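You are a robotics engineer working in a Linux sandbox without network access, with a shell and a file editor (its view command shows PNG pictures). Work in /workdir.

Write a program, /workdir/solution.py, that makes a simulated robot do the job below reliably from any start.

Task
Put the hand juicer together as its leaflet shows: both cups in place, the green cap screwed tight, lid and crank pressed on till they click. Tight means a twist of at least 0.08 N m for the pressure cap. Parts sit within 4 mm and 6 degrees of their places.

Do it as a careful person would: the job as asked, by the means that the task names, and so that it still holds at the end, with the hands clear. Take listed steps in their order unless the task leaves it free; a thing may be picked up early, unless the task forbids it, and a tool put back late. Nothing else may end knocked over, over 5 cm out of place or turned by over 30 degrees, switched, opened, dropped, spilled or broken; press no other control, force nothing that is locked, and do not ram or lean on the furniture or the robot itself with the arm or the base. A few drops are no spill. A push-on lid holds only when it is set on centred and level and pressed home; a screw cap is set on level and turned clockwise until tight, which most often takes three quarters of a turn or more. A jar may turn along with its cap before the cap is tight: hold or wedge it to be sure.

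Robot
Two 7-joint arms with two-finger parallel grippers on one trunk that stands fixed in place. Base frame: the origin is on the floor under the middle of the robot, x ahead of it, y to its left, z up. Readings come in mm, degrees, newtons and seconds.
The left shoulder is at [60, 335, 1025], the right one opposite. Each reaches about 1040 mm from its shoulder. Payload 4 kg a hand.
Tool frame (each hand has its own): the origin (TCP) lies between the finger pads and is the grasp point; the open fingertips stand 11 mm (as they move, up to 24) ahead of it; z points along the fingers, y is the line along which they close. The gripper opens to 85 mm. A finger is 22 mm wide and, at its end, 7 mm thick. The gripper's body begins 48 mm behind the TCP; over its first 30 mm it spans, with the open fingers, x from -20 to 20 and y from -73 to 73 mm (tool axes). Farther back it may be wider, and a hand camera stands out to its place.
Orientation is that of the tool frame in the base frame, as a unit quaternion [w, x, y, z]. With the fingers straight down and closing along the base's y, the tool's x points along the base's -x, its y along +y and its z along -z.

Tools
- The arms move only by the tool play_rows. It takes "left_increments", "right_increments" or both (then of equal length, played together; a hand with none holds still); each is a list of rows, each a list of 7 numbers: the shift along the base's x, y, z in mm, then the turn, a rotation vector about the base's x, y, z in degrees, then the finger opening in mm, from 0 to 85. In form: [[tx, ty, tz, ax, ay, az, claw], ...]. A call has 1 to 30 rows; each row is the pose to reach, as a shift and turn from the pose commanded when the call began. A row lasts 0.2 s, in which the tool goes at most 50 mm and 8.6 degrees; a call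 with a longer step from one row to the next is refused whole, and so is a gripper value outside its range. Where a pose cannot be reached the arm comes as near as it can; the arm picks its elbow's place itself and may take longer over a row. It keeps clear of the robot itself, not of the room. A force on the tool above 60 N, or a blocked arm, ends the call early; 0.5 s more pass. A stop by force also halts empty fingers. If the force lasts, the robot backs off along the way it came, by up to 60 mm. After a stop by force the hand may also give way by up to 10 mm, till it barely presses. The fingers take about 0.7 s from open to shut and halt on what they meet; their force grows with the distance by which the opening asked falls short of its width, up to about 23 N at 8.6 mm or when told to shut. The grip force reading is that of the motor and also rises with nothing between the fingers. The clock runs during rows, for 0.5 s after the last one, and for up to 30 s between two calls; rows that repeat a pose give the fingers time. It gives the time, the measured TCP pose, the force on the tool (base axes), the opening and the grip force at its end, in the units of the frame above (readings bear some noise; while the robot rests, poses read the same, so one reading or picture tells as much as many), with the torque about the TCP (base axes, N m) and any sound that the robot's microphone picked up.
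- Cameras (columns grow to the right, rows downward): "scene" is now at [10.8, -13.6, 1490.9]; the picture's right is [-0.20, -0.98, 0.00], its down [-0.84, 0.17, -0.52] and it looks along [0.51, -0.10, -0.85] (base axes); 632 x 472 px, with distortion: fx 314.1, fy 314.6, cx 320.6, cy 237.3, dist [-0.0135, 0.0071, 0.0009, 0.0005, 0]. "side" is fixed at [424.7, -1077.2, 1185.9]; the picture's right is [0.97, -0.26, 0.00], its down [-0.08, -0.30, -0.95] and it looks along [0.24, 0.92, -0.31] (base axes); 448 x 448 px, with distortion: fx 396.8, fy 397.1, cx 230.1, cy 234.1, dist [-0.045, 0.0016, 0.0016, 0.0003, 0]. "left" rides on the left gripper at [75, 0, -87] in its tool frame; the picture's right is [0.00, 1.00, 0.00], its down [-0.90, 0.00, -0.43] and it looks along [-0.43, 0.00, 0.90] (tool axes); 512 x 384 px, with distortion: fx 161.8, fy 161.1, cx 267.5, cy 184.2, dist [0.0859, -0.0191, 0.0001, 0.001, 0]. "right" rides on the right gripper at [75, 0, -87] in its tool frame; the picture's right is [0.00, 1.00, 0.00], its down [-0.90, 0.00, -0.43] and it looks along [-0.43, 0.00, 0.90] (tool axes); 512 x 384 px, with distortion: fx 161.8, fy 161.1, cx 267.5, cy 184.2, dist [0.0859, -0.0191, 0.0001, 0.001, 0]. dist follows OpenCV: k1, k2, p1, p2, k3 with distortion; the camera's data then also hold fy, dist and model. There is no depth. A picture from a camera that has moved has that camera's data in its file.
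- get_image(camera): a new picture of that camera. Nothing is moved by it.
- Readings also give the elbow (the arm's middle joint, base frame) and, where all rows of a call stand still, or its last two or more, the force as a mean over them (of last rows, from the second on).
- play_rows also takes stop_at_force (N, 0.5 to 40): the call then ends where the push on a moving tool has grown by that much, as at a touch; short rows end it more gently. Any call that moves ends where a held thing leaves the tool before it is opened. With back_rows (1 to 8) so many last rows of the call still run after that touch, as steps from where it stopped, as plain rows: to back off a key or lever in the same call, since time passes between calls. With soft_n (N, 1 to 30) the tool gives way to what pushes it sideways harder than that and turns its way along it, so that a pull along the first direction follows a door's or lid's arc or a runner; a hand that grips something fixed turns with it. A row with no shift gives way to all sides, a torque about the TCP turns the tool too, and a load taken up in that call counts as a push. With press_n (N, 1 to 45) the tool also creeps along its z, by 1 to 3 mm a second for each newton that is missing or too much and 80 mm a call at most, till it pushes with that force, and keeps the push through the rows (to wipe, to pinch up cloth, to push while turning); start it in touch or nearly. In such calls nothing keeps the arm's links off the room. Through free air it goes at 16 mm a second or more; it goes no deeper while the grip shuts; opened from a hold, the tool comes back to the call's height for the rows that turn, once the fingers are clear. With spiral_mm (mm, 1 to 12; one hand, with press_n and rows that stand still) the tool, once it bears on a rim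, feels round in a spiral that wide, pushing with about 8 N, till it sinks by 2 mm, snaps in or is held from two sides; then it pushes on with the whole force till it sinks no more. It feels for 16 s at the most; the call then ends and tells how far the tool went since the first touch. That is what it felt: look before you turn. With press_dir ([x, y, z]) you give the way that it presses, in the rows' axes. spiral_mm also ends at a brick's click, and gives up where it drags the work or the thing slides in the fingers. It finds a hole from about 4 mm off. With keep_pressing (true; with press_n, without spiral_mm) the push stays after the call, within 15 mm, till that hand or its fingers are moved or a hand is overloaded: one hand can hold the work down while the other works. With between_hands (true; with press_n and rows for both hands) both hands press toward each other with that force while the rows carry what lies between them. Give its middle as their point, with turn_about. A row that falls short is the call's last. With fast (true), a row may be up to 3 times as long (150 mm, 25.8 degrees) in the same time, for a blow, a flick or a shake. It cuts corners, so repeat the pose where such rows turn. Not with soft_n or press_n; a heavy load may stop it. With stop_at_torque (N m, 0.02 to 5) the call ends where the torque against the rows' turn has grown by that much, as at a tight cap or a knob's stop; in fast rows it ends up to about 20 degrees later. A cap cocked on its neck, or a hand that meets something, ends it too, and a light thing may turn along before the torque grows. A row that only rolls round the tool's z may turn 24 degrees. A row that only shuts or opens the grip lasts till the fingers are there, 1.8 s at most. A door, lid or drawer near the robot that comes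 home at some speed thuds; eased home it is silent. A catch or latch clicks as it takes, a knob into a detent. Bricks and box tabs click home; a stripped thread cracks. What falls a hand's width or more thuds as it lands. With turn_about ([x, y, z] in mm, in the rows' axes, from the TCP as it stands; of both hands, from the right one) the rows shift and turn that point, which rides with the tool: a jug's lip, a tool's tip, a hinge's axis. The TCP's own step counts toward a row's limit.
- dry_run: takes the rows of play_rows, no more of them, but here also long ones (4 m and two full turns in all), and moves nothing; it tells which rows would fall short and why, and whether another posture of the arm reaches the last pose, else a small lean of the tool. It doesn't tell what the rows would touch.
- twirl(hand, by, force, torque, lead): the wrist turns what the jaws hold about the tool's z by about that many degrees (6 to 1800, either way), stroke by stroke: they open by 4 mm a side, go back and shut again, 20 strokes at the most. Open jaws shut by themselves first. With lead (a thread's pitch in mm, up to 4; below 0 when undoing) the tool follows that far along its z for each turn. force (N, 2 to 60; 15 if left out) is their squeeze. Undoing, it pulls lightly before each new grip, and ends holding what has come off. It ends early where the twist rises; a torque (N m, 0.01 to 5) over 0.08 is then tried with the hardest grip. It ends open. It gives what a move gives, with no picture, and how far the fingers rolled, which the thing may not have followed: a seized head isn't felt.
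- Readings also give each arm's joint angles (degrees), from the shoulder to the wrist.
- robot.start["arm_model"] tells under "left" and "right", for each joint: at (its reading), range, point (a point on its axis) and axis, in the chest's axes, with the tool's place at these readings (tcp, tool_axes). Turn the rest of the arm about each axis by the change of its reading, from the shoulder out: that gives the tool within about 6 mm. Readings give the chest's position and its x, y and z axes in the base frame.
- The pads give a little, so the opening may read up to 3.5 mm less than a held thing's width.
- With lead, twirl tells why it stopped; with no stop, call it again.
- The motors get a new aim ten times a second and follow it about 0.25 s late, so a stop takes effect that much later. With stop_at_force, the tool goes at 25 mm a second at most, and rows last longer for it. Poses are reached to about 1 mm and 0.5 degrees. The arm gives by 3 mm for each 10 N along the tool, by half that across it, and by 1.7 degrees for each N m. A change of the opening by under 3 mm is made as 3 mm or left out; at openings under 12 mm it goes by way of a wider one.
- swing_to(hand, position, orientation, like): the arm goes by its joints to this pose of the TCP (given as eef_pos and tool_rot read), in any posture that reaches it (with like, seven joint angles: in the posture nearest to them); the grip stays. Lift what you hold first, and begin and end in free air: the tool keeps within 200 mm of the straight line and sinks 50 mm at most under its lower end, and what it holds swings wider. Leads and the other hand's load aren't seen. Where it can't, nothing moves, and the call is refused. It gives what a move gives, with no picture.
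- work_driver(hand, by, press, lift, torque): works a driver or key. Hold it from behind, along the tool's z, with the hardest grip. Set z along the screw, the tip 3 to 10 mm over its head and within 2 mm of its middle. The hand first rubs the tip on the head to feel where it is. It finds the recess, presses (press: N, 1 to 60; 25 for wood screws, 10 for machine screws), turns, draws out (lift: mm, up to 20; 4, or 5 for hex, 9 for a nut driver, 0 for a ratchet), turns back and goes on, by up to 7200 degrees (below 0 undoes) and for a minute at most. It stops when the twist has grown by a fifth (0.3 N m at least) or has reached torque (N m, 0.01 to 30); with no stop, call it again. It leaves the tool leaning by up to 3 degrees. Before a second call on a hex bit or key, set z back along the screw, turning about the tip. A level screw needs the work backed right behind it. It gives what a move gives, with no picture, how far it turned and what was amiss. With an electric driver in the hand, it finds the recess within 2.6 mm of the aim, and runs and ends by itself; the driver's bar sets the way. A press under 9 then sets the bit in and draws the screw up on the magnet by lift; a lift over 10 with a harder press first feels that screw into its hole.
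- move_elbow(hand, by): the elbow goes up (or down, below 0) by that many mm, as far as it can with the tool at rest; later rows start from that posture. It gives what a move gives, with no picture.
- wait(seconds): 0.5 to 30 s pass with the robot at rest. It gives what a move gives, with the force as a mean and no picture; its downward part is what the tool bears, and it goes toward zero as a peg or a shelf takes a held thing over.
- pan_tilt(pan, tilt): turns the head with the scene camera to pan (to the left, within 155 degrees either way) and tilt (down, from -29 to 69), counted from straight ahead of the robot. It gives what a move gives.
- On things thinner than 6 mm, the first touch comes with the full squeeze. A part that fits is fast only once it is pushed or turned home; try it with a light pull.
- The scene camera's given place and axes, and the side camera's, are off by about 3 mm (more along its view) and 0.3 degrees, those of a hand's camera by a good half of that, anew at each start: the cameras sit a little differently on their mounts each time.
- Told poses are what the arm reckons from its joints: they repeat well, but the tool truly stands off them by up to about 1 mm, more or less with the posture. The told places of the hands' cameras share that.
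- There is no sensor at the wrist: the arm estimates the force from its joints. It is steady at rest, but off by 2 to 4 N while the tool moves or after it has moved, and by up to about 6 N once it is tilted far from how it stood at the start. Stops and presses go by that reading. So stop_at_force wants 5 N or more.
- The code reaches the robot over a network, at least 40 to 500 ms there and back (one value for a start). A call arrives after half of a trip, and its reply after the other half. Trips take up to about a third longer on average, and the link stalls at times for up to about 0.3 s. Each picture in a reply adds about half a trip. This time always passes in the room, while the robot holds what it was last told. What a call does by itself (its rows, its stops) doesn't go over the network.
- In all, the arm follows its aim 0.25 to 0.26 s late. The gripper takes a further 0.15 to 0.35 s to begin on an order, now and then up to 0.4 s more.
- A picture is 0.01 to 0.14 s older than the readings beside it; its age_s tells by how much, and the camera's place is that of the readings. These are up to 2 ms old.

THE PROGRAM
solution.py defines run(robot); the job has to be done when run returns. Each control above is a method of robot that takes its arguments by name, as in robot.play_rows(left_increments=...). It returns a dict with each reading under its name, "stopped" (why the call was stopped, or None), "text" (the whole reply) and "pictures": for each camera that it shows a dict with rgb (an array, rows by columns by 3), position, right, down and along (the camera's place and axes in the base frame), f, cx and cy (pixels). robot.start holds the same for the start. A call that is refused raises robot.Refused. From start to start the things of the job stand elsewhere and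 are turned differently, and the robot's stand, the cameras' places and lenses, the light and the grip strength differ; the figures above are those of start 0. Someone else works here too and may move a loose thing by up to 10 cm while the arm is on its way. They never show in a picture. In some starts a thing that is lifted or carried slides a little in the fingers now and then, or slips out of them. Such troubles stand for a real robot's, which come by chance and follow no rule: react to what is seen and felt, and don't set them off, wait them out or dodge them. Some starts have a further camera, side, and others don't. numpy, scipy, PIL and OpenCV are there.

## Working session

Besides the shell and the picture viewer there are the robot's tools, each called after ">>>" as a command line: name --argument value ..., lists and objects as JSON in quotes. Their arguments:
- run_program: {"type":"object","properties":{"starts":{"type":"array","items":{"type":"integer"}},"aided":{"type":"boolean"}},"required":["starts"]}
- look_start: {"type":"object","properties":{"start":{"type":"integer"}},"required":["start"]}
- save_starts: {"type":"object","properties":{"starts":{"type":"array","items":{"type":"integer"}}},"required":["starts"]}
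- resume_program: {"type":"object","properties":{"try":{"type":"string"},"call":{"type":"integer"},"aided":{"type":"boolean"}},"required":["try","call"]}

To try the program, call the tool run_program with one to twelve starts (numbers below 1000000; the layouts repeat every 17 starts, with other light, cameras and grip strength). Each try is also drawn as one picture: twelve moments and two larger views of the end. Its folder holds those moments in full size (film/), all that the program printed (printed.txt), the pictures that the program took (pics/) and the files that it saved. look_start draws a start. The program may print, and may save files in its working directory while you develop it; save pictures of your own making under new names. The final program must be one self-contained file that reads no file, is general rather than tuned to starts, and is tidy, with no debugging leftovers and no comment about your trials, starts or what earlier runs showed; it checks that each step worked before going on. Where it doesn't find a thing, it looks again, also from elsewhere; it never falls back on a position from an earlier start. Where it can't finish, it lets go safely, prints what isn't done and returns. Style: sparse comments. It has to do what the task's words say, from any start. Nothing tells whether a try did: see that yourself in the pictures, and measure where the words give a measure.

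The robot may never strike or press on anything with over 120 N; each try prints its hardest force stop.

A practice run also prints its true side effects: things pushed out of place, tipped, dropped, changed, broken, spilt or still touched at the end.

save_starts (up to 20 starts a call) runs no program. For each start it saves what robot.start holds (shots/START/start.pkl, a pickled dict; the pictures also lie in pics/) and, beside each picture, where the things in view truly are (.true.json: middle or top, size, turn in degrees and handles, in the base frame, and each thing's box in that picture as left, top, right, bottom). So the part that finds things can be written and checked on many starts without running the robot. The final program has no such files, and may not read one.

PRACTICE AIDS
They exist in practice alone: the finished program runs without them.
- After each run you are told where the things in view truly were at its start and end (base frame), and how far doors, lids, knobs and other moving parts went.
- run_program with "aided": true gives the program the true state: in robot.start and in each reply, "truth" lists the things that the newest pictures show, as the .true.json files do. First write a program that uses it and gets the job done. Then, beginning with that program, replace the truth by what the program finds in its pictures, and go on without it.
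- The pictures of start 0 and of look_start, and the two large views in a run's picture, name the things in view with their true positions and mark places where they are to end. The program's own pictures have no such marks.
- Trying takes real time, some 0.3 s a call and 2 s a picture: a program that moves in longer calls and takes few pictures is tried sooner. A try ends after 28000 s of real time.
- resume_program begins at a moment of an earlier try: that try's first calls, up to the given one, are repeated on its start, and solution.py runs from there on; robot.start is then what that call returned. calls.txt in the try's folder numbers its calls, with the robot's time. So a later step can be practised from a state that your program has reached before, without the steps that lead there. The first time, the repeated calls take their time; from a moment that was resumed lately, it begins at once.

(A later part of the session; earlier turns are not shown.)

```bash
cd /workdir/dev; cat a_geom.py b_hand.py b_parts.py
```

```text
"""Assembles the hand juicer: finds each part by fitting its shape to the pictures, then plans, grips, seats and checks it."""
import copy
import functools
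import itertools
from collections import namedtuple

import cv2
import numpy as np
from scipy.spatial import ConvexHull, cKDTree
from scipy.spatial.transform import Rotation

UP = np.array([0.0, 0.0, 1.0])
HANDS = ("left", "right")


# ---------------------------------------------------------------- geometry

def vec(*a):
    return np.array(a, float)


def norm(v):
    return np.linalg.norm(v, axis=-1)


def unit(v):
    v = np.asarray(v, float)
    return v / np.maximum(norm(v), 1e-9)[..., None]


def turn(degrees):
    return Rotation.from_rotvec(np.radians(degrees)).as_matrix()


def turn_of(R):
    return np.degrees(Rotation.from_matrix(R).as_rotvec())


def frame(p=(0, 0, 0), R=None):
    T = np.eye(4)
    T[:3, 3] = p
    if R is not None:
        T[:3, :3] = R
    return T


def shift(x=0.0, y=0.0, z=0.0):
    return frame((x, y, z))


def spin(axis, degrees):
    c, s = np.cos(np.radians(degrees)), np.sin(np.radians(degrees))
    i, j = (axis + 1) % 3, (axis + 2) % 3
    T = np.eye(4)
    T[i, i], T[i, j], T[j, i], T[j, j] = c, -s, s, c
    return T


def rx(a):
    return spin(0, a)


def ry(a):
    return spin(1, a)


def rz(a):
    return spin(2, a)


def inv(T):
    return frame(-T[:3, :3].T @ T[:3, 3], T[:3, :3].T)


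def apply(T, points):
    return np.asarray(points, float) @ T[:3, :3].T + T[:3, 3]


def nudged(T, step, pivot=(0, 0, 0)):
    """T shifted by step[:3] and turned by step[3:] about its own point pivot, both in the outer axes."""
    R = turn(step[3:]) @ T[:3, :3]
    return frame(apply(T, pivot) + step[:3] - R @ np.asarray(pivot, float), R)


def angle(a, b):
    return np.degrees(np.arccos(np.clip(dot(unit(a), unit(b)), -1, 1)))


def dot(a, b):
    return np.sum(a * b, -1)


def heading(v):
    return np.degrees(np.arctan2(v[1], v[0]))


def wrap(a):
    return (a + 180.0) % 360.0 - 180.0


def apart(A, B):
    return norm(A[:3, 3] - B[:3, 3]), norm(turn_of(A[:3, :3] @ B[:3, :3].T))


def blend(A, B, t):
    return nudged(A, t * np.r_[B[:3, 3] - A[:3, 3], turn_of(B[:3, :3] @ A[:3, :3].T)])


# ---------------------------------------------------------------- shapes

class Round:
    """A solid of revolution. The profile runs counter-clockwise in (r, z); rims index its visible circles."""

    def __init__(self, profile, rims=(), sides=(), at=(0, 0), clear=False, colour=None):
        self.profile = np.array(profile, float)
        self.ends = np.roll(self.profile, -1, 0)
        self.at = vec(*at, 0)
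        self.rims, self.sides, self.clear, self.colour = rims, sides, clear, colour
        along = unit(self.ends - self.profile)
        self.normals = np.c_[along[:, 1], -along[:, 0]]
        self.real = (self.profile[:, 0] + self.ends[:, 0]) > 0

    def ring(self, r, z, normal, gap):
        n = max(6, int(2 * np.pi * r / gap))
        a = (np.arange(n) + 0.5) * 2 * np.pi / n
        radial = np.c_[np.cos(a), np.sin(a), 0 * a]
        return self.at + radial * r + UP * z, np.cross(UP, radial), radial * normal[0] + UP * normal[1]

    def creases(self, gap):
        return [self.ring(*self.profile[i], unit(self.normals[i] + self.normals[i - 1]), gap) for i in self.rims]

    def limbs(self, eye, gap):
        e, found = eye - self.at, []
        for i in self.sides:
            (r0, z0), (r1, z1), (nr, nz) = self.profile[i], self.ends[i], self.normals[i]
            c = (nr * r0 + nz * (z0 - e[2])) / (nr * np.hypot(e[0], e[1]) + 1e-9)
            if abs(c) < 0.97:
                n = max(1, int(np.hypot(r1 - r0, z1 - z0) / gap))
                t = ((np.arange(n) + 0.5) / n)[:, None]
                for a in np.arctan2(e[1], e[0]) + np.arccos(c) * vec(1, -1):
                    radial = vec(np.cos(a), np.sin(a), 0)
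                    along = radial * (r1 - r0) + UP * (z1 - z0)
                    found.append((self.at + radial * r0 + UP * z0 + t * along, np.tile(unit(along), (n, 1)),
                                  np.tile(radial * nr + UP * nz, (n, 1))))
        return found

    def skin(self, gap):
        found = []
        for a, b, normal in zip(self.profile[self.real], self.ends[self.real], self.normals[self.real]):
            n = max(1, int(round(norm(b - a) / gap)))
            found += [self.ring(*(a + (b - a) * (k + 0.5) / n), normal, gap)[::2] for k in range(n)]
        return found

    def corners(self):
        return np.vstack([self.ring(r, z, (0, 0), r / 4)[0] for r, z in self.profile if r])

    def hides(self, points, eye):
        p, d = points - self.at, eye - points
        a, b = self.profile[self.real], self.ends[self.real]
        dz = np.where(np.abs(b[:, 1] - a[:, 1]) < 0.01, 0.01, b[:, 1] - a[:, 1])
        slope = (b[:, 0] - a[:, 0]) / dz
        r, rate = a[:, 0] + slope * (p[:, 2:] - a[:, 1]), slope * d[:, 2:]
        A = (d[:, :2] ** 2).sum(1)[:, None] - rate ** 2 + 1e-9
        B = (p[:, :2] * d[:, :2]).sum(1)[:, None] - r * rate
        disc = B * B - A * ((p[:, :2] ** 2).sum(1)[:, None] - r * r)
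        root, hit = np.sqrt(np.maximum(disc, 0)), False
        for t in ((-B + root) / A, (-B - root) / A):
            u = (p[:, 2:] + t * d[:, 2:] - a[:, 1]) / dz
            hit = hit | ((disc > 0) & (t > 0) & (t < 1) & (u >= 0) & (u <= 1))
        return hit.any(1)

    def distance(self, points):
        p = points - self.at
        r, z = np.hypot(p[:, 0], p[:, 1]), p[:, 2]
        best, inside = np.full(len(p), np.inf), np.zeros(len(p), bool)
        for (r0, z0), (r1, z1) in zip(self.profile[self.real], self.ends[self.real]):
            dr, dz = r1 - r0, z1 - z0
            t = np.clip(((r - r0) * dr + (z - z0) * dz) / (dr * dr + dz * dz), 0, 1)
            best = np.minimum(best, (r - r0 - t * dr) ** 2 + (z - z0 - t * dz) ** 2)
            if dz:
                inside ^= ((z0 > z) != (z1 > z)) & (r < r0 + (z - z0) * dr / dz)
        return np.sqrt(best) * np.where(inside, -1, 1)


def rod(r, z0, z1, at=(0, 0), rims=(1, 2), colour=None):
    return Round([(0, z0), (r, z0), (r, z1), (0, z1)], rims, (1,), at, colour=colour)


def tube(inner, outer, z0, z1, at=(0, 0), rims=(1, 2, 3), sides=(1,), clear=False, colour=None):
    return Round([(inner, z0), (outer, z0), (outer, z1), (inner, z1)], rims, sides, at, clear, colour)


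class Block:
    clear = False

    def __init__(self, low, high, drawn=True, colour=None):
        self.middle, self.half = (vec(*high) + low) / 2, (vec(*high) - low) / 2
        self.drawn, self.colour = drawn, colour

    def creases(self, gap):
        return []

    def limbs(self, eye, gap):
        found, axes, e = [], np.eye(3), eye - self.middle
        for k, si, sj in itertools.product(range(3 * self.drawn), (-1, 1), (-1, 1)):
            i, j = (k + 1) % 3, (k + 2) % 3
            if (si * e[i] > self.half[i]) != (sj * e[j] > self.half[j]):
                n, out = max(1, int(2 * self.half[k] / gap)), axes[i] * si + axes[j] * sj
                t = ((np.arange(n) + 0.5) * 2 / n - 1)[:, None]
                found.append((self.middle + (out + t * axes[k]) * self.half, np.tile(axes[k], (n, 1)),
                              np.tile(out * 0.7, (n, 1))))
        return found

    def skin(self, gap):
        found, counts = [], np.maximum(1, np.round(2 * self.half / gap)).astype(int)
        for k, s in itertools.product(range(3), (-1, 1)):
            ticks = [[s] if i == k else (np.arange(n) + 0.5) * 2 / n - 1 for i, n in enumerate(counts)]
            p = self.middle + np.array(list(itertools.product(*ticks))) * self.half
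            found.append((p, np.tile(np.eye(3)[k] * s, (len(p), 1))))
        return found

    def corners(self):
        return self.middle + self.half * np.array(list(itertools.product((-1, 1), repeat=3)))

    def hides(self, points, eye):
        d = eye - points + 1e-9
        t0, t1 = (self.middle - self.half - points) / d, (self.middle + self.half - points) / d
        return np.maximum(np.minimum(t0, t1).max(1), 0) < np.minimum(np.maximum(t0, t1).min(1), 1)

    def distance(self, points):
        q = np.abs(points - self.middle) - self.half
        return norm(np.maximum(q, 0)) + np.minimum(q.max(1), 0)


class Shape:
    """A part in its own frame: the origin at its foot, z up its axis."""

    def __init__(self, *solids, gap=3.0, keyed=False, shown=lambda p: p[:, 2] > -0.1):
        self.solids, self.gap, self.keyed, self.shown = solids, gap, keyed, shown
        patches = [(p, n, s.colour) for s in solids for p, n in s.skin(max(gap * 1.5, 4))]
        self.skin = np.vstack([p for p, _, _ in patches])
        self.normals = np.vstack([n for _, n, _ in patches])
        self.colours = np.array([c or "" for p, _, c in patches for _ in p])
        self.middle = (self.skin.min(0) + self.skin.max(0)) / 2
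        self.radius = norm(self.skin - self.middle).max() + 2
        self.creases = [c for s in solids for c in s.creases(gap)]
        self.corners = [s.corners() for s in solids]
        self.hull = np.vstack(self.corners)
        self.cloud = np.vstack([self.skin, self.hull] + [c[0] for c in self.creases])

    def hides(self, points, eye):
        hit = np.zeros(len(points), bool)
        for solid in self.solids:
            if not solid.clear:
                hit |= solid.hides(points, eye)
        return hit

    def edges(self, eye):
        """Points, tangents and outward normals of the edges seen from eye."""
        found = self.creases + [e for s in self.solids for e in s.limbs(eye, self.gap)]
        p, tangent, out = (np.vstack(x) for x in zip(*found))
        seen = ~self.hides(p + 0.4 * out, eye) & self.shown(p)
        return p[seen], tangent[seen], out[seen]

    def distance(self, points):
        return np.min([s.distance(points) for s in self.solids], 0)


def tip_of(opening):
    """How far the fingertips stand ahead of the TCP."""
    return np.sqrt(57.15 ** 2 - (opening / 2 - 4.9) ** 2) - 32.0


def hand_pieces(opening):
    """The hand as convex pieces in the tool frame: fingers and links, palm, cable socket, camera, wrist."""
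    h, t = opening / 2, tip_of(opening)
    a = np.radians(46 * (1 - opening / 85))
    ky, kz = 30.6 + 31.5 * np.cos(a) + 3.8 * np.sin(a), -83.5 + 31.5 * np.sin(a) - 3.8 * np.cos(a)
    links = [(11, [(h, t), (h + 7, t), (h + 13, t - 22), (h + 14, t - 38), (h, t - 38)]),
             (14, [(h + 1, t - 38), (h + 16, t - 36), (h + 31, t - 47), (h + 29, t - 57), (h + 2, t - 50)]),
             (14, [(h + 19, t - 50), (h + 31, t - 47), (ky + 7, kz), (ky + 2, kz - 7), (ky - 7, kz - 2)]),
             (19.5, [(h + 1, t - 42), (h + 9, t - 38), (h + 14, t - 47), (20, -80), (7, -76)])]
    pieces = [np.array([(x, s * y, z) for x in (-w, w) for y, z in corners], float)
              for w, corners in links for s in (-1, 1)]
    palm = [(x * w, y * b, z) for w, b, z in ((16, 24, -48), (20, 40, -62), (20, 42, -105)) for x in (-1, 1) for y in (-1, 1)]
    socket = itertools.product((-55, -36), (-20, 20), (-121, -81))
    camera = [(x, y, z) for x, z in ((62, -89), (90, -76), (104, -108), (36, -135), (36, -115)) for y in (-17, 17)]
    wrist = [apply(rz(a), (r, 0, z)) for r, z in ((42, -101), (50, -310)) for a in range(0, 360, 45)]
    wrist += itertools.product((90,), (-46, 46), (-150, -190))
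    return pieces + [np.array(list(p), float) for p in (palm, socket, camera, wrist)]


def filled(corners):
    return (corners[:, None] + (corners - corners[:, None]) * np.linspace(0, 0.5, 4)[:, None, None, None]).reshape(-1, 3)


@functools.lru_cache(None)
def hand_cloud():
    points = np.vstack([filled(p) for p in hand_pieces(85)])
    return np.unique(np.round(points / 12), axis=0) * 12


@functools.lru_cache(None)
def hand_hulls(opening):
    return [(p.min(0), p.max(0), np.unique(ConvexHull(p).equations.round(5), axis=0)) for p in hand_pieces(opening)]


def hand_gaps(T, opening, cloud, far=30.0):
    """For each piece of the hand, how near the points come to it; below zero if they are inside."""
    p = apply(inv(T), cloud)
    p = p[(np.abs(p[:, 0] - 22) < 83 + far) & (np.abs(p[:, 1]) < 75 + far) & (p[:, 2] < 25 + far)]
    gaps = []
    for low, high, planes in hand_hulls(round(opening)):
        boxed = np.maximum(low - p, p - high).max(1)
        near = boxed < far
        gaps.append(np.maximum((p[near] @ planes[:, :3].T + planes[:, 3]).max(1), boxed[near]).min(initial=far))
    return np.array(gaps)


PADS = Shape(Block((-10.9, 42.7, -22), (9, 50.7, 11)), Block((-10.9, -50.7, -22), (9, -42.7, 11)), gap=1.5,
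             shown=lambda p: (p[:, 2] > -15) & ((np.abs(p[:, 1]) < 50.6) | (p[:, 2] > 3)))


# ---------------------------------------------------------------- the juicer

def cup(**look):
    return Shape(Round([(0, 0), (25.3, 0), (28.4, 64), (25.4, 64), (22.5, 3), (0, 3)], (1, 2, 3), (1,), **look))


DECK, DRUM, CUP_X, PIN_Y = 6.0, 80.0, 118.0, 68.1
STUD_X, CHUTE_Y, KNOB_Y = -104.0, 35.1, -68.0
RING = (286.5, -109.5, 12)  # A low wooden ring that is part of the board.

SHAPES = {
    "stand": Shape(
        Block((-155.3, -85.2, 0), (155.3, 85.2, 4), colour="grey"),
        Round([(0, DECK), (79.2, DECK), (78.9, 73.2), (76.3, DRUM), (0, DRUM)], (1, 3), (1, 2), colour="pale"),
        tube(51.2, 56, 79, 80.1, rims=(2, 3), sides=()), rod(3.9, DRUM, 102, (0, PIN_Y), rims=(2,)),
        *[tube(27.1, 31.6, 5, 6.2, (x, 0), (2, 3), ()) for x in (-CUP_X, CUP_X)], gap=5, keyed=True),
    "pulp cup": cup(colour="black"),
    "juice cup": cup(clear=True, colour="clear"),
    "bowl": Shape(
        Round([(0, 0), (49.4, 0), (58.3, 74.2), (55, 74.2), (47, 8.5), (46, 5), (0, 5)], (1, 2, 3, 4), (1,)),
        Round([(0, 5), (5, 5), (5, 76), (3, 80), (0, 80)], (), (1,)),
        Block((52, -11.6, 7.5), (127, 11.6, 22), colour="orange"),
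        Block((-126.5, -11.6, 7.5), (-52, 11.6, 22), colour="black"),
        rod(4.4, 22, 35.2, (STUD_X, 0), rims=(2,)), tube(4.4, 9.3, 6.4, 14.6, (0, PIN_Y)), keyed=True),
    "cap": Shape(Round([(6, 0), (14, 0), (14.2, 16), (13.2, 18), (0, 18), (0, 14), (6, 14)], (0, 1, 3), (1,), colour="green"), gap=2),
    "seal": Shape(tube(6.3, 20, 0, 9, colour="orange"), gap=2),
    "strainer": Shape(
        Round([(21.2, 0), (21.2, 4), (43.5, 62), (41.9, 62), (19.5, 4), (5.5, 4), (5.5, 0)], (0, 4, 5), (1,), colour="steel"),
        tube(41.9, 45.9, 62, 72, colour="black")),
    "auger": Shape(Round([(0, 0), (15, 0), (25, 62), (19.9, 69), (0, 69)], (1, 3), (), colour="brown"), rod(6.9, 69, 142), gap=2),
    "lid": Shape(
        Round([(7.4, 0), (50.6, 0), (50.6, 8), (59.2, 8), (59.2, 26.3), (7.4, 26.3)], (3, 4, 5), (3,), colour="pale"),
        tube(13.7, 16.3, 26.3, 54, (0, CHUTE_Y), (2, 3)), keyed=True),
    "pusher": Shape(Round([(0, 0), (11.7, 0), (11.7, 28), (16.9, 28), (16.9, 34), (15.1, 43), (0, 43)],
                          (1, 3, 5), (1, 3, 4), colour="orange"), gap=2),
    "crank": Shape(
        rod(12, 0, 21, colour="black"), Block((-7.3, -77.2, 0.6), (7.3, -11, 7.7), colour="black"),
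        Round([(0, 7.7), (8.5, 7.7), (11.5, 36), (9.2, 42), (0, 42)], (3,), (1, 2), (0, KNOB_Y), colour="orange"),
        gap=2, keyed=True),
}
SHAPES["board"] = Shape(Block((-410, -165, 0), (410, 165, 12)), gap=12)
SHAPES["ring"] = Shape(tube(17, 20, 0, 5), gap=2)
SHAPES["leaflet"] = Shape(Block((0, -210, 0), (3, 210, 297)), gap=10)
TABLE = Shape(Block((-600, -350, -1), (600, 350, 0)), gap=20)

TABLE_Z, BOARD_Z, LEAFLET_LEAN = 740.0, 752.0, 27.0

# For each loose part: its most telling colour, that patch's radius, and the tilts in which it can rest.
Look = namedtuple("Look", "colour radius tilts")
LOOKS = {
    "bowl": Look("orange", 14, (0,)),
    "lid": Look("pale", 50, (0,)),
    "strainer": Look("steel", 35, (0, 69, 50, 180)),
    "pulp cup": Look("black", 28, (0, 87, 180)),
    "auger": Look("brown", 22, (0, 81)),
    "seal": Look("orange", 16, (0, 25)),
    "pusher": Look("orange", 15, (0, 80, 180)),
    "crank": Look("orange", 12, (0, 86, -86)),
    "cap": Look("green", 13, (0, 90, 180)),
    "juice cup": Look("clear", 28, (0, 87, 180)),
}
```

```bash
cd /workdir/dev; cat c_vision.py d_arm.py
```

```text
# ---------------------------------------------------------------- pictures

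def above(x, limit, width):
    return 0.5 + 0.5 * np.tanh((x - limit) / (2 * width))


# Functions of log red/green, log green/blue and log brightness, each relative to the board.
COLOURS = {
    "green": lambda a, b, v: above(-a, 0.2, 0.04) * above(b - a, 0.25, 0.05),
    "orange": lambda a, b, v: above(a + b + 0.45 * v, 0.2, 0.06),
    "brown": lambda a, b, v: above(a - b, 0.03, 0.04) * above(a, 0.07, 0.04) * above(-v, 0.35, 0.1),
    "black": lambda a, b, v: above(-a - b - 0.15 * v, 0.0, 0.05) * above(-v, 0.45, 0.12),
    "steel": lambda a, b, v: above(-a - b, 0.0, 0.07) * above(-v, 0.0, 0.15),
    "grey": lambda a, b, v: above(-a - b, 0.15, 0.05),
    "pale": lambda a, b, v: above(-a - b, 0.15, 0.05) * above(v, -0.2, 0.1),
    "clear": lambda a, b, v: np.clip(0.5 - a - b, 0, 1) * above(v, -0.9, 0.1),
}


class View:
    """One picture with its camera. mount is the camera's offset from its told place; hand is the tool that bears it."""

    def __init__(self, picture, mount, hand=None, opening=85.0, strangers=()):
        axes = np.array([picture[k] for k in ("right", "down", "along")], float).T
        self.told = frame(picture["position"], Rotation.from_matrix(axes).as_matrix())
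        self.mount, self.hand = mount, hand
        self.focal = vec(picture["f"], picture.get("fy", picture["f"]))
        self.centre = vec(picture["cx"], picture["cy"]) - 0.5
        self.dist = picture.get("dist", np.zeros(5))
        self.rgb = cv2.GaussianBlur(np.asarray(picture["rgb"], np.float32), (0, 0), 0.6)
        self.gx, self.gy = (cv2.Scharr(self.rgb, -1, *d, scale=1 / 32) for d in ((1, 0), (0, 1)))
        self.grain = 1.5 + float(np.median(norm(self.gx)))
        self.free = np.zeros(self.rgb.shape[:2], np.float32)
        self.free[2:-2, 2:-2] = 1
        if hand is not None:
            self.mask(hand, hand_pieces(opening)[:-3])
        for T, width in strangers:
            self.mask(T, hand_pieces(width))
        xx, xy, yy = ((a * b).sum(2) for a, b in ((self.gx, self.gx), (self.gx, self.gy), (self.gy, self.gy)))
        ways = np.dstack([xx - yy, 2 * xy]) * (self.free / (xx + yy + (3 * self.grain) ** 2))[..., None]
        self.ways = cv2.GaussianBlur(ways, (0, 0), 1.2)
        self.tones, self.likes = np.log(self.rgb + 8), {}

    def balance(self, board):
        """Takes the board's wood as the measure of colour and brightness."""
        grid = np.mgrid[-400:400:40j, -160:160:16j, 12:12:1j].reshape(3, -1).T
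        uv = self.project(apply(board, grid))
        tones = sample(self.tones, uv[sample(self.free, uv) > 0.99])
        wood = tones[(tones[:, 0] - tones[:, 2] > 0.25) & (tones[:, 0] - tones[:, 1] < 0.33)]
        if len(wood) < 20:
            wood = tones if len(tones) else self.tones.reshape(-1, 3)
        self.tones -= np.median(wood, 0)
        return self

    def like(self, colour):
        if colour not in self.likes:
            r, g, b = cv2.split(self.tones)
            self.likes[colour] = COLOURS[colour](r - g, g - b, g) * self.free
        return self.likes[colour]

    def paint(self, mask, points):
        uv = self.project(points)
        uv = uv[uv[:, 0] > -1e4]
        if len(uv):
            cv2.fillConvexPoly(mask, cv2.convexHull(np.round(uv).astype(np.int32)), 1)

    @property
    def pose(self):
        return self.told @ self.mount

    @property
    def eye(self):
        return self.pose[:3, 3]

    def mask(self, T, pieces):
        """Leaves out the pixels that these pieces of a hand at T cover."""
        hidden = np.zeros(self.free.shape, np.uint8)
        for piece in pieces:
            self.paint(hidden, apply(T, filled(piece)))
        self.free[cv2.dilate(hidden, np.ones((3, 3), np.uint8)) > 0] = 0

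    def shifted(self, by):
        view = copy.copy(self)
        view.told = frame(by) @ self.told
        return view

    def shows(self, point, others=()):
        return sample(self.free, self.project(point[None]))[0] > 0.5 and not covered(point[None], self.eye, others)[0]

    def unmasked(self):
        view = copy.copy(self)
        view.free = np.ones_like(self.free)
        return view

    def project(self, points):
        P = self.pose
        c = (points - P[:3, 3]) @ P[:3, :3]
        x, y = c[..., 0] / np.maximum(c[..., 2], 1), c[..., 1] / np.maximum(c[..., 2], 1)
        k1, k2, p1, p2, k3 = self.dist
        r2 = x * x + y * y
        q = np.minimum(r2, 3.6)
        k = 1 + q * (k1 + q * (k2 + q * k3))
        uv = np.stack([x * k + 2 * p1 * x * y + p2 * (r2 + 2 * x * x),
                       y * k + 2 * p2 * x * y + p1 * (r2 + 2 * y * y)], -1) * self.focal + self.centre
        uv[r2 > 9] = -2e4
        return uv

    def slopes(self, points):
        """Pixels, and how they move per mm along each axis."""
        uv = self.project(points + np.vstack([np.zeros(3), np.eye(3)])[:, None])
        return uv[0], (uv[1:] - uv[0]).transpose(1, 2, 0)

    def outline(self, shape, T, others=()):
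        """The shape's edge points that show: places, pixels, pixel normals, pixel slopes, pixel lengths."""
        p, tangent, out = shape.edges(apply(inv(T), self.eye))
        p, tangent, out = apply(T, p), tangent @ T[:3, :3].T, out @ T[:3, :3].T
        uv, J = self.slopes(p)
        seen = sample(self.free, uv) > 0.99
        seen[seen] = ~covered(p[seen] + 0.5 * out[seen], self.eye, others)
        along = np.einsum("nij,nj->ni", J[seen], tangent[seen])
        return p[seen], uv[seen], unit(along[:, ::-1] * vec(1, -1)), J[seen], norm(along) * shape.gap

    def match(self, shape, T, reach, others=()):
        """For each edge point: its place, pixels per mm across the edge, the way to the picture's edge, a weight."""
        p, uv, n, J, length = self.outline(shape, T, others)
        if len(p) < 4:
            return np.zeros((0, 3)), np.zeros((0, 3)), np.zeros(0), np.zeros(0), np.zeros(0)
        offsets = np.arange(-np.ceil(reach) - 0.5, np.ceil(reach) + 0.6, 0.5)
        at = uv[:, None] + offsets[:, None] * n[:, None]
        gx, gy = sample(self.gx, at), sample(self.gy, at)
        nx, ny = n[:, 0, None, None], n[:, 1, None, None]
        across = norm(gx * nx + gy * ny)
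        clean = np.maximum(across ** 2 - 3 * norm(gy * nx - gx * ny) ** 2, 0) * (sample(self.free, at) > 0.99)
        strength = (clean / (across ** 2 + (1.5 * self.grain) ** 2))[:, 1:-1]
        before, here, after = across[:, :-2], across[:, 1:-1], across[:, 2:]
        strength *= (here >= before) & (here > after)
        best = np.argmax(strength * here ** 0.25 * np.exp(-(offsets[1:-1] / reach) ** 2), 1)
        i = np.arange(len(p)), best
        fine = 0.25 * (after[i] - before[i]) / np.maximum(2 * here[i] - before[i] - after[i], 1e-6)
        length = np.minimum(length, 3.0)
        return p, np.einsum("ni,nij->nj", n, J), offsets[1:-1][best] + np.clip(fine, -0.3, 0.3), strength[i] * length, length


def sample(image, uv):
    flat = np.asarray(uv, np.float32).reshape(-1, 2)
    padded = np.zeros((len(flat) // 256 + 1, 256, 2), np.float32)
    padded.reshape(-1, 2)[:len(flat)] = flat
    found = cv2.remap(image, padded, None, cv2.INTER_LINEAR).reshape((-1,) + image.shape[2:])
    return found[:len(flat)].reshape(np.shape(uv)[:-1] + image.shape[2:])


def covered(points, eye, others):
    hit = np.zeros(len(points), bool)
    for shape, T in others:
        middle, ray = apply(T, shape.middle) - points, eye - points
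        t = np.clip((middle * ray).sum(1) / (ray * ray).sum(1), 0, 1)
        near = ~hit & (norm(middle - t[:, None] * ray) < shape.radius)
        if near.any():
            hit[near] = shape.hides(apply(inv(T), points[near]), apply(inv(T), eye))
    return hit


def lever(points, pull, pivot):
    return np.c_[pull, np.radians(np.cross(points - pivot, pull))]


def robust_step(A, way, weight, reach, so_far):
    step = np.zeros(len(so_far))
    for _ in range(4):
        w = weight / (1 + ((way - A @ step) / (0.3 * reach)) ** 2) / (1 + reach ** 2)
        step = np.linalg.solve((A.T * w) @ A + np.eye(len(step)), (A.T * w) @ way - so_far)
    return step


def fit(shape, T, views, freedom, others=(), reaches=(4, 3, 2, 1.5, 1.2), axes=np.eye(3), pivot=None, focus=np.inf):
    """Moves the pose T onto the pictures' edges, most of all those within focus of the pivot.

    freedom holds the likely errors along and about axes, in mm and degrees.
    """
    pivot = shape.middle if pivot is None else pivot
    basis = np.kron(np.eye(2), axes) * np.asarray(freedom, float)
    total = np.zeros(6)
    for reach in reaches:
        p, pull, way, weight, _ = (np.concatenate(x) for x in zip(*[v.match(shape, T, reach, others) for v in views]))
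        weight = weight / (1 + (norm(p - apply(T, pivot)) / focus) ** 4)
        step = robust_step(lever(p, pull, apply(T, pivot)) @ basis, way, weight, reach, total)
        T, total = nudged(T, basis @ step, pivot), total + step
    return T


def support(shape, T, views, others=()):
    """The share of the outline that the pictures bear out, in all of its directions, and its length in pixels."""
    _, pull, way, weight, length = (np.concatenate(x) for x in zip(*[v.match(shape, T, 1.5, others) for v in views]))
    sector = np.round(heading(pull.T) / 45).astype(int) % 4
    found, lengths = (np.bincount(sector, x, 4) for x in (weight * np.exp(-(way / 1.1) ** 2), length))
    return (np.sqrt(found).sum() / np.sqrt(lengths + 3).sum()) ** 2, length.sum()


def patches(shape, T, view, others):
    """Pixels and pixel slopes of the shape's coloured faces that show, by colour."""
    p, eye = shape.skin + 0.5 * shape.normals, apply(inv(T), view.eye)
    facing = np.flatnonzero(((shape.normals * unit(eye - p)).sum(1) > 0.3) & (shape.colours != ""))
    facing = facing[::len(facing) // 80 + 1]
    facing = facing[~shape.hides(p[facing], eye)]
    p = apply(T, p[facing])
    uv, J = view.slopes(p)
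    seen = (sample(view.free, uv) > 0.99) & ~covered(p, view.eye, others)
    colours = shape.colours[facing]
    return [(c, uv[seen & (colours == c)], J[seen & (colours == c)]) for c in sorted(set(colours[seen]))]


def colouring(shape, T, views, others=()):
    found = {}
    for view in views:
        for colour, uv, _ in patches(shape, T, view, others):
            found.setdefault(colour, []).extend(sample(view.like(colour), uv))
    return np.prod([np.mean(x) for x in found.values()]) ** (1 / len(found)) if found else 0.0


def scan(shape, T, views, others, radius, step, coloured=True):
    """The best level shift of the pose T, with its score."""
    ticks = np.arange(-radius, radius + 0.1, step)
    shifts = np.array(list(itertools.product(ticks, ticks)), np.float32)
    edge, count, tint, tinted = np.zeros(len(shifts)), 20, np.zeros(len(shifts)), 5

    def moved(uv, J):
        return uv + (shifts @ J[:, :, :2].reshape(-1, 2).T).reshape(len(shifts), -1, 2)

    for view in views:
        _, uv, n, J, _ = view.outline(shape, T, others)
        uv, n, J = (x[::len(n) // 90 + 1] for x in (uv, n, J))
        doubled = np.c_[n[:, 0] ** 2 - n[:, 1] ** 2, 2 * n[:, 0] * n[:, 1]]
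        edge += sample(view.ways, moved(uv, J)).reshape(len(shifts), -1) @ doubled.ravel()
        count += len(uv)
        for colour, uv, J in patches(shape, T, view, others) if coloured else ():
            tint += sample(view.like(colour), moved(uv[::2], J[::2])).sum(1)
            tinted += len(uv[::2])
    score = edge / count * (0.3 + tint / tinted)
    return score.max(), shift(*shifts[score.argmax()]) @ T


def calibrate(views, shape, T, freedom, trust):
    """Corrects the cameras' mounts in place, from their own fingertips and from a shape that they all see."""
    mounts = list({id(v.mount): v.mount for v in views}.values())
    slack = vec(2, 2, 3, 0.2, 0.2, 0.2)
    scale = np.r_[freedom, np.tile(slack, len(mounts))]
    total = np.r_[np.zeros(6), np.concatenate([np.r_[m[:3, 3], turn_of(m[:3, :3])] / slack for m in mounts])]
    bare = {view: view.unmasked() for view in views if view.hand is not None}
    for reach in (3, 2, 1.5, 1.2, 1.2) if trust else (6, 5, 4, 3, 2):
        rows = []
        for view in views:
            column = 6 + 6 * [m is view.mount for m in mounts].index(True)
            targets = [(view, shape, T, trust)] + ([(bare[view], PADS, view.hand, 1.0)] if view in bare else [])
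            for seen_in, target, pose, share in targets:
                p, pull, way, weight, _ = seen_in.match(target, pose, reach)
                A = np.zeros((len(p), len(scale)))
                A[:, :6] = lever(p, pull, apply(T, shape.middle)) * (target is shape)
                A[:, column:column + 6] = -lever(p, pull, view.eye) @ np.kron(np.eye(2), view.pose[:3, :3])
                rows.append((A * scale, way, weight * share))
        step = robust_step(*(np.concatenate(x) for x in zip(*rows)), reach, total)
        total, change = total + step, (step * scale).reshape(-1, 6)
        T = nudged(T, change[0], shape.middle)
        for mount, d in zip(mounts, change[1:]):
            mount[:] = mount @ frame(d[:3], turn(d[3:]))
    return T


# ---------------------------------------------------------------- arms

UPPER_ARM, FOREARM, WRIST_TO_TCP, REACH = 420.8, 314.3, 309.5, 724.0
DOWN = frame(R=np.diag([-1.0, 1.0, -1.0]))
LENS = vec(75, 0, -87)
HOME_JOINTS = [-60, 24, -56, 92, 21, 75, 1]


class Trouble(Exception):
    pass


def pointing(p, yaw=0.0, lean=0.0):
    """A tool pose whose camera looks toward the heading yaw, with the fingers swung that way by lean."""
    return frame(p) @ rz(yaw) @ ry(-lean) @ DOWN


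class Arm:
    def __init__(self, rig, side):
        self.rig, self.side = rig, side
        self.sign = 1 if side == "left" else -1
        self.shoulder = vec(*rig.now["chest position"]) + rig.robot.start["arm_model"][side]["point"][1]
        self.home = pointing((440, 480 * self.sign, 1030), 180)
        self.grip = 85.0

    def read(self, name):
        return self.rig.now[self.side + "_" + name]

    @property
    def other(self):
        return self.rig.arms[self.side == "left"]

    @property
    def pose(self):
        w, x, y, z = self.read("tool_rot")
        return frame(self.read("eef_pos"), Rotation.from_quat([x, y, z, w]).as_matrix())

    @property
    def swivel(self):
        """How far the elbow is swung outward from its highest place."""
        along, elbow = unit(apply(self.pose, (0, 0, -WRIST_TO_TCP)) - self.shoulder), self.read("elbow") - self.shoulder
        up = unit(UP - along * along[2])
        return heading((elbow @ up, self.sign * elbow @ np.cross(up, along)))

    def forearm(self, p, z):
        """The forearm's direction for a tool at p that points along z, and the wrist's distance from the shoulder."""
        span = p - WRIST_TO_TCP * z - self.shoulder
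        along, d = unit(span), np.clip(norm(span), 200, UPPER_ARM + FOREARM - 1)[..., None]
        cosine = (FOREARM ** 2 + d * d - UPPER_ARM ** 2) / (2 * FOREARM * d)
        up = unit(UP - along * along[..., 2:])
        elbow = 0.94 * up + 0.34 * self.sign * np.cross(up, along)
        return along * cosine - elbow * np.sqrt(1 - cosine ** 2), norm(span)

    def posture(self, T):
        """Stretch in mm, wrist bend and wrist roll in degrees."""
        x, z = T[..., :3, 0], T[..., :3, 2]
        fore, reach = self.forearm(T[..., :3, 3], z)
        return reach, angle(fore, z), np.degrees(np.arctan2(dot(np.cross(fore, x), z), dot(fore, x)))

    def strain(self, T):
        """How awkward the poses are; infinite beyond the arm's range."""
        reach, bend, roll = self.posture(T)
        over = np.maximum([(reach - REACH) / 40 + 1, (380 - reach) / 80, (42 - bend) / 20, (bend - 95) / 15,
                           (np.abs(roll) - 110) / 40], 0)
        crossed = np.maximum(-self.sign * T[..., 1, 3], 0) / 300
        return np.where(over.max(0) > 1, np.inf, (over ** 2).sum(0) + crossed)

    def limb(self, T):
        """Points along the middle of hand, wrist and forearm."""
        p, z, t = T[:3, 3], T[:3, 2], np.linspace(0, 1, 8)[:, None]
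        return np.vstack([p - z * (110 + t * (WRIST_TO_TCP - 110)), p - z * WRIST_TO_TCP - t * FOREARM * self.forearm(p, z)[0]])

    def distance(self, T):
        return norm(self.limb(T)[:, None] - self.other.limb(self.other.pose)).min()

    def drawn_in(self, p, z):
        span = p - WRIST_TO_TCP * z - self.shoulder
        excess = norm(span[:2]) - np.sqrt(max(REACH ** 2 - span[2] ** 2, 1))
        return p - max(excess, 0) * unit(vec(*span[:2], 0))

    def raised(self, T, height):
        return frame(self.drawn_in(vec(*T[:2, 3], max(height, T[2, 3])), T[:3, 2]), T[:3, :3])

    def sweep(self, A, B):
        """Poses from A to B in which the wrist rolls without meeting its stop."""
        joint = self.sign * self.read("joint angles")[6]
        first, last = joint + wrap(self.posture(A)[2] - joint), self.posture(B)[2]
        count = int(max(apart(A, B)[0] / 25, angle(A[:3, 2], B[:3, 2]) / 8, abs(last - first) / 12)) + 2
        poses = []
        for t in np.linspace(0, 1, count)[1:-1]:
            between = A + t * (B - A)
            z = unit(between[:3, 2])
            p = self.drawn_in(between[:3, 3], z)
            y = unit(np.cross(z, self.forearm(p, z)[0]))
            poses.append(frame(p, np.c_[np.cross(y, z), y, z]) @ rz(first + t * (last - first)))
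        return poses + [B]


def paced(start, poses, step=45.0, swing=8.0):
    """Rows that pass evenly through poses, no longer than step and swing."""
    knots = [start] + list(poses)
    cost = np.cumsum([0] + [max(d / step, a / swing, 1e-6) for d, a in map(apart, knots, knots[1:])])
    rows = []
    for c in np.linspace(0, cost[-1], int(np.ceil(cost[-1])) + 1)[1:]:
        i = min(np.searchsorted(cost, c), len(knots) - 1)
        rows.append(blend(knots[i - 1], knots[i], (c - cost[i - 1]) / (cost[i] - cost[i - 1])))
    return rows


class Rig:
    def __init__(self, robot):
        self.robot, self.now, self.clicks = robot, robot.start, 0
        self.arms = [Arm(self, side) for side in HANDS]

    def call(self, name, **options):
        try:
            reply = getattr(self.robot, name)(**options)
        except self.robot.Refused as refusal:
            raise Trouble("the robot refused a move: %s" % refusal)
        self.clicks += any(word in str(reply.get("heard")) for word in ("snap", "click"))
        self.now = {**self.now, **reply}
        return self.now

    @staticmethod
    def rows(arm, start, poses):
        return [np.r_[T[:3, 3] - start[:3, 3], turn_of(T[:3, :3] @ start[:3, :3].T), arm.grip].tolist() for T in poses]

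    def reaches(self, arm, poses):
        rows = self.rows(arm, arm.pose, poses[::-(len(poses) // 30 + 1)][::-1])
        try:
            return "fall short" not in self.robot.dry_run(**{arm.side + "_increments": rows})["text"]
        except self.robot.Refused:
            return True

    def play(self, paths, **options):
        """Moves the arms through their rows of poses; returns why it was stopped, if it was."""
        count = max(map(len, paths.values()))
        starts = {arm: arm.pose for arm in paths}
        for first in range(0, count, 30):
            rows = {}
            for arm, path in paths.items():
                part = [path[min(i, len(path) - 1)] for i in range(first, min(count, first + 30))]
                rows[arm.side + "_increments"], starts[arm] = self.rows(arm, starts[arm], part), part[-1]
            if self.call("play_rows", **rows, **options)["stopped"]:
                break
        return self.now["stopped"]

    def go(self, arm, poses, step=45.0, swing=8.0, **options):
        return self.play({arm: paced(arm.pose, poses, step, swing) + [poses[-1]]}, **options)

    def roll(self, arm, degrees, step=20.0, **options):
        turns = np.linspace(0, degrees, int(abs(degrees) / step) + 2)[1:]
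        return self.play({arm: [arm.pose @ rz(a) for a in turns]}, **options)

    def untwist(self, arm):
        """Gives an arm that is at home its usual posture back, if it has drifted from it."""
        if np.abs(vec(*arm.read("joint angles")) - HOME_JOINTS).max() > 35:
            x, y, z, w = Rotation.from_matrix(arm.home[:3, :3]).as_quat().tolist()
            self.call("swing_to", hand=arm.side, position=arm.home[:3, 3].tolist(), orientation=[w, x, y, z], like=HOME_JOINTS)

    def set_grip(self, arm, opening):
        arm.grip = float(np.clip(opening, 0, 85))
        self.play({arm: [arm.pose] * 2})
        return arm.read("opening")
```

```bash
cd /workdir/dev; cat e_find.py
```

```text
# ---------------------------------------------------------------- finding things

LOOSE, CELL = (8, 8, 6, 12, 12, 12), 4.0
SURE, LIKELY = 0.33, 0.2
UNLIKE = {"green": ("grey", "pale", "black", "orange", None), "orange": ("grey", "pale", "black", "steel", None),
          "brown": ("grey", "pale"), "black": ("pale",), "steel": ("pale",)}


def tilt_of(T):
    return angle(T[:3, 2], UP)


def floor_plan(height):
    return np.mgrid[150:1200:CELL, -780:780:CELL, height:height + 0.5][..., 0].transpose(1, 2, 0)


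def mosaic(views, grid, layers):
    """For the places of a grid, the weighted sums of the values and of the masks that layers gives for each view."""
    found, seen = np.zeros((2,) + grid.shape[:2])
    for view in views:
        (values, mask), uv = layers(view), view.project(grid)
        weight = np.minimum(1, (2 * view.focal[0] / norm(grid - view.eye)) ** 2) * unit(view.eye - grid)[..., 2] ** 2
        found += sample(values * mask, uv) * weight
        seen += sample(mask, uv) * weight
    return found, seen


class World:
    """Where each thing is believed to be."""

    def __init__(self):
        self.poses, self.table, self.fallen = {}, None, set()

    def others(self, *without):
        return [(SHAPES[n], T) for n, T in self.poses.items() if n not in without]

    def middle(self, name):
        return apply(self.poses[name], SHAPES[name].middle)

    def ground(self, points, margin=0.0):
        def over(name):
            local = np.abs(apply(inv(self.poses[name]), points)[..., :2])
            return (local < SHAPES[name].solids[0].half[:2] + margin).all(-1)

        return np.where(over("stand"), BOARD_Z + DECK, np.where(over("board"), BOARD_Z, TABLE_Z))

    def level_at(self, points, name):
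        """The height at which that part would rest, be it on the stand's drum or on what stands there."""
        middle, height = self.poses["stand"][:2, 3], self.ground(points)
        height = np.where(norm(points[..., :2] - middle) < 76, BOARD_Z + DRUM, height)
        for other, radius, top in (("bowl", 52, 5), ("seal", 20, 9), ("strainer", 40, 4), ("lid", 59, 26)):
            if other != name and other in self.poses and norm(self.poses[other][:2, 3] - middle) < 10:
                height = np.where(norm(points[..., :2] - middle) < radius, self.poses[other][2, 3] + top, height)
        return height

    def rested(self, name, T):
        hull = apply(T, SHAPES[name].hull)
        return shift(z=self.level_at(hull.mean(0), name) - hull[:, 2].min()) @ T

    def find_fixture(self, name, view, xs, ys, yaws, z, lean=0.0):
        shape, others = SHAPES[name], self.others(name, "board")
        tries = [scan(shape, shift(x, y, z) @ rz(yaw) @ ry(lean), [view], (), 60, 6, False)
                 for x in xs for y in ys for yaw in yaws]
        poses = [fit(shape, T, [view], (20, 20, 0, 0, 0, 6), others, (5, 4, 3, 2, 1.5))
                 for _, T in sorted(tries, key=lambda t: -t[0])[:8]]
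        score, T = max(((support(shape, T, [view], others)[0], T) for T in poses), key=lambda t: t[0])
        if score > 0.3:
            self.poses[name] = T
        return score > 0.3

    def find_stand(self, view):
        return self.find_fixture("stand", view, range(380, 800, 110), range(-330, 340, 110), range(-180, 0, 9), BOARD_Z)

    def refit(self, name, views, radius=18):
        """Finds a level thing again near where it was."""
        shape, others = SHAPES[name], self.others(name, "board")
        tries = [scan(shape, frame(self.poses[name][:3, 3]) @ rz(a) @ frame(R=self.poses[name][:3, :3]), views, others, radius, 2, False)
                 for a in np.arange(-4, 4.1, 1)]
        self.poses[name] = fit(shape, max(tries, key=lambda t: t[0])[1], views, (3, 3, 0, 0, 0, 1), others, (3, 2, 1.5, 1.2))

    def find_surroundings(self, views):
        """From an overview whose first picture is the head's: the cameras' mounts, the stand, the leaflet, the board."""
        head, stand = views[0], SHAPES["stand"]
        first = self.poses["stand"]
        calibrate(views[1:], stand, first, np.zeros(6), 0.0)
        self.refit("stand", views[1:])
        head.mount[:3, 3] += (self.poses["stand"] - first)[:3, 3] @ head.pose[:3, :3]
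        T = calibrate(views, stand, self.poses["stand"], (3, 3, 0.5, 0, 0, 1), 0.1)
        pin = Shape(stand.solids[3], gap=2)
        self.poses["stand"] = max((T, T @ rz(180)), key=lambda T: support(pin, T, views)[0])
        if self.find_fixture("leaflet", head, range(700, 1000, 110), range(-550, 560, 110), range(-20, 21, 4), TABLE_Z, LEAFLET_LEAN):
            self.refit("leaflet", views)
        self.poses["board"] = self.find_slab(SHAPES["board"], views, lambda v: v.tones[..., 1], range(-110, -70))
        self.refit("board", views, 8)
        self.poses["ring"] = self.poses["board"] @ shift(*RING)
        for view in views:
            view.balance(self.poses["board"])
        self.table = self.find_slab(TABLE, views, lambda v: np.clip(v.tones[..., 0] - v.tones[..., 2], -0.3, 0.3), range(-96, -83))

    def find_slab(self, shape, views, measure, yaws):
        """The pose near the stand in which the measure drops most across the slab's outline."""
        grid = floor_plan(TABLE_Z + shape.middle[2])
        found, seen = mosaic(views, grid, lambda v: (measure(v), v.free))
        offsets, tries = np.mgrid[-110:111, -165:166, 0:1][..., 0].transpose(1, 2, 0) * CELL, []
        known = np.minimum(seen * 3, 1)
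        for yaw in yaws:
            edge = (np.abs(apply(rz(-yaw), offsets)) - shape.solids[0].half)[..., :2].max(-1)
            inside, outside = (cv2.filter2D(found / (seen + 1e-6) * known, -1, 1.0 * band) / (cv2.filter2D(known, -1, 1.0 * band) + 1e-6)
                               for band in (np.abs(edge + 7) < 7, np.abs(edge - 7) < 7))
            contrast = np.where(norm(grid - self.poses["stand"][:3, 3]) < 300, inside - outside, -np.inf)
            tries.append((contrast.max(), shift(*grid.reshape(-1, 3)[contrast.argmax(), :2], TABLE_Z) @ rz(yaw)))
        return max(tries, key=lambda t: t[0])[1]

    def odd_colour(self, view, name):
        """How much more of the part's colour the pixels have than board or table, and which of them count."""
        colour = LOOKS[name].colour
        table, board, taken = np.zeros((3,) + view.free.shape, np.uint8)
        view.paint(table, apply(self.table, TABLE.skin))
        view.paint(board, apply(self.poses["board"], SHAPES["board"].skin))
        for other, T in self.others(name, "board"):
            for solid, corners in zip(other.solids, other.corners):
                if other is SHAPES["leaflet"] or solid.colour not in UNLIKE.get(colour, ()):
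                    view.paint(taken, apply(T, filled(corners) if len(corners) == 8 else corners))
        mask = view.free * table * (1 - cv2.dilate(taken, np.ones((5, 5), np.uint8)))
        like = view.like(colour)
        usual = [np.median(like[part]) if part.any() else 0 for part in (mask * board > 0, mask * (1 - board) > 0)]
        return like - np.where(board, *usual).astype(np.float32), mask

    def spots(self, name, views):
        """Places where the part's colour stands out all round and no known thing accounts for it, the best first."""
        colour, radius, _ = LOOKS[name]
        shape = SHAPES[name]
        grid = floor_plan(0)
        grid[..., 2] = self.level_at(grid, name) + 0.8 * shape.skin[shape.colours == colour, 2].mean()
        found, seen = mosaic(views, grid, lambda v: self.odd_colour(v, name))
        found, seen = (cv2.GaussianBlur(x, (0, 0), 0.5 * radius / CELL) for x in (found, seen))
        level, reach = found / (seen + 0.2), (1.6 * radius + 10) / CELL
        around = [np.roll(level, np.round(reach * vec(np.cos(a), np.sin(a))).astype(int), (0, 1)) for a in np.arange(8) * np.pi / 4]
        peaks = level - np.maximum(np.sort(around, 0)[-3], 0)
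        peaks[peaks < cv2.dilate(peaks, np.ones((11, 11), np.uint8))] = 0
        order = np.argsort(-peaks.ravel())[:8]
        return [grid.reshape(-1, 3)[i] for i in order if peaks.ravel()[i] > max(0.01, 0.15 * peaks.max())]

    def anchor(self, name):
        shape = SHAPES[name]
        return shape.skin[shape.colours == LOOKS[name].colour].mean(0)

    def rests(self, name, spot):
        shape = SHAPES[name]
        turns = np.linspace(0, 360, int(np.clip(shape.radius * 0.6, 12, 72)), endpoint=False)
        for tilt in LOOKS[name].tilts:
            if tilt < 180 or name in self.fallen:
                for yaw in turns if tilt % 180 or shape.keyed else (0,):
                    T = rz(yaw) @ ry(tilt)
                    yield tilt, self.rested(name, frame(spot - apply(T, self.anchor(name))) @ T)

    def tipped(self, name, T):
        """The pose T tipped over the board's edge, if it is near one."""
        shape, board = SHAPES[name], self.poses["board"]
        middle = apply(inv(board) @ T, shape.middle)
        for k, half in enumerate((410, 165)):
            if abs(abs(middle[k]) - half) < 0.8 * shape.radius:
                outward = board[:3, k] * np.sign(middle[k])
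                for tilt in (12, 25):
                    P = nudged(T, np.r_[0, 0, 0, np.cross(UP, outward) * tilt], shape.middle)
                    yield shift(z=TABLE_Z + 2 - apply(P, shape.hull)[:, 2].min()) @ P

    def crowded(self, name, T):
        """Whether the pose T reaches into another thing, or into or behind the leaflet."""
        skin = apply(T, SHAPES[name].skin[::3])
        if "leaflet" in self.poses:
            p = apply(inv(self.poses["leaflet"]), skin)
            if ((p[:, 0] > 4) & (np.abs(p[:, 1]) < 210)).mean() > 0.05:
                return True
        return any((shape.distance(apply(inv(P), skin)) < -4).mean() > 0.1 for shape, P in self.others(name)
                   if norm(apply(P, shape.middle) - skin[0]) < shape.radius + 2 * SHAPES[name].radius)

    def score(self, name, T, views):
        shape, others = SHAPES[name], self.others(name)
        return support(shape, T, views, others)[0] * np.sqrt(colouring(shape, T, views, others))

    def settle(self, name, T, views, reaches=(5, 4, 3, 2, 1.5, 1.2)):
        """Fits a loose part's pose; one that is nearly upright on the board or table is made exactly so."""
        shape, others = SHAPES[name], self.others(name)
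        T = fit(shape, T, views, LOOSE[:5] + (12 * shape.keyed,), others, reaches, T[:3, :3])
        level = self.rested(name, frame(T[:3, 3]) @ rz(heading(T[:3, 0])))
        if tilt_of(T) < 12 and abs(level[2, 3] - T[2, 3]) < 5:
            level = shift(*(apply(T, shape.middle) - apply(level, shape.middle))[:2]) @ level
            level = fit(shape, level, views, (4, 4, 0.3, 0, 0, 4 * shape.keyed), others, reaches[-3:])
            if support(shape, level, views, others)[0] > 0.92 * support(shape, T, views, others)[0]:
                return level
        return T if shape.keyed else frame(T[:3, 3]) @ rz(heading(T[:3, 2])) @ ry(tilt_of(T))

    @staticmethod
    def nearest(views, spot, others):
        return sorted((v for v in views if v.shows(spot, others)), key=lambda v: norm(v.eye - spot) / v.focal[0])[:5]

    def search_at(self, name, spot, views):
        """Poses for a loose part near the spot, each with its score."""
        shape, others = SHAPES[name], self.others(name)
        near, tries = self.nearest(views, spot, others), {}
        for tilt, T in self.rests(name, spot) if near else ():
            tries.setdefault(tilt, []).append(scan(shape, T, near[:4], others, 21, 3))
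        best, found = max([s for group in tries.values() for s, _ in group], default=0), []
        for group in tries.values():
            for s, T in sorted(group, key=lambda t: -t[0])[:3]:
                if s > max(0.5 * best, 0.02):
                    starts = [self.rested(name, T)] + [scan(shape, P, near[:4], others, 12, 3)[1] for P in self.tipped(name, T)]
                    found += [self.settle(name, P, near) for P in starts]
        return [(self.score(name, T, near), T) for T in found if not self.crowded(name, T)]

    def best(self, name, found, views):
        """The best of the scored poses. Only its small chute tells the lid's heading, so all headings are tried."""
        score, T = max(found, key=lambda t: t[0], default=(0.0, None))
        if name == "lid" and score:
            near = self.nearest(views, T[:3, 3] + 30 * UP, self.others(name)) or views
            for P in sorted((T @ rz(a) for a in range(0, 360, 8)), key=lambda P: -self.score(name, P, near))[:2]:
                P = self.settle(name, P, near)
                score, T = max((score, T), (self.score(name, P, near), P), key=lambda t: t[0])
        return score, T

    def search(self, name, views, spots=()):
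        """The best pose for a loose part where its colour shows or at the given spots, with its score."""
        found = []
        for spot in self.spots(name, views) + list(spots):
            found += self.search_at(name, spot, views)
            if any(score > 0.48 for score, _ in found):
                break
        return self.best(name, found, views)

    def find_again(self, name, views):
        """The best pose near the believed one or, if that is a poor match, anywhere in the pictures."""
        T = self.settle(name, self.poses[name], views)
        found = [(self.score(name, T, views), T)] + self.search_at(name, apply(self.poses[name], self.anchor(name)), views)
        near = self.best(name, found, views)
        return near if near[0] > SURE else max(near, self.search(name, views), key=lambda t: t[0])

    def follow(self, names, views):
        """Finds again those of these parts that are no longer seen where they were."""
        for name in names:
            share, length = support(SHAPES[name], self.poses[name], views, self.others(name))
            if length > 100 and share < 0.2:
                score, T = self.find_again(name, views)
                note("follow", name, share=share, score=score, by=0 if T is None else apart(T, self.poses[name])[0])
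                if score > SURE:
                    self.poses[name] = T

    def anchored(self, name, point, views):
        """Refits a level thing about a point of it, and gives the views shifted so that each agrees with the result."""
        def refitted(seen_in, freedom):
            return fit(shape, self.poses[name], seen_in, freedom, self.others(name), (3, 2, 1.5, 1.2),
                       pivot=apply(inv(self.poses[name]), point), focus=70)

        shape = SHAPES[name]
        self.poses[name] = refitted(views, (1.5, 1.5, 0.15, 0, 0, 0.5 * (shape.keyed and name != "stand")))
        return [v.shifted((self.poses[name] - refitted([v], (0.7, 0.7, 0.7, 0, 0, 0)))[:3, 3]) for v in views]
```

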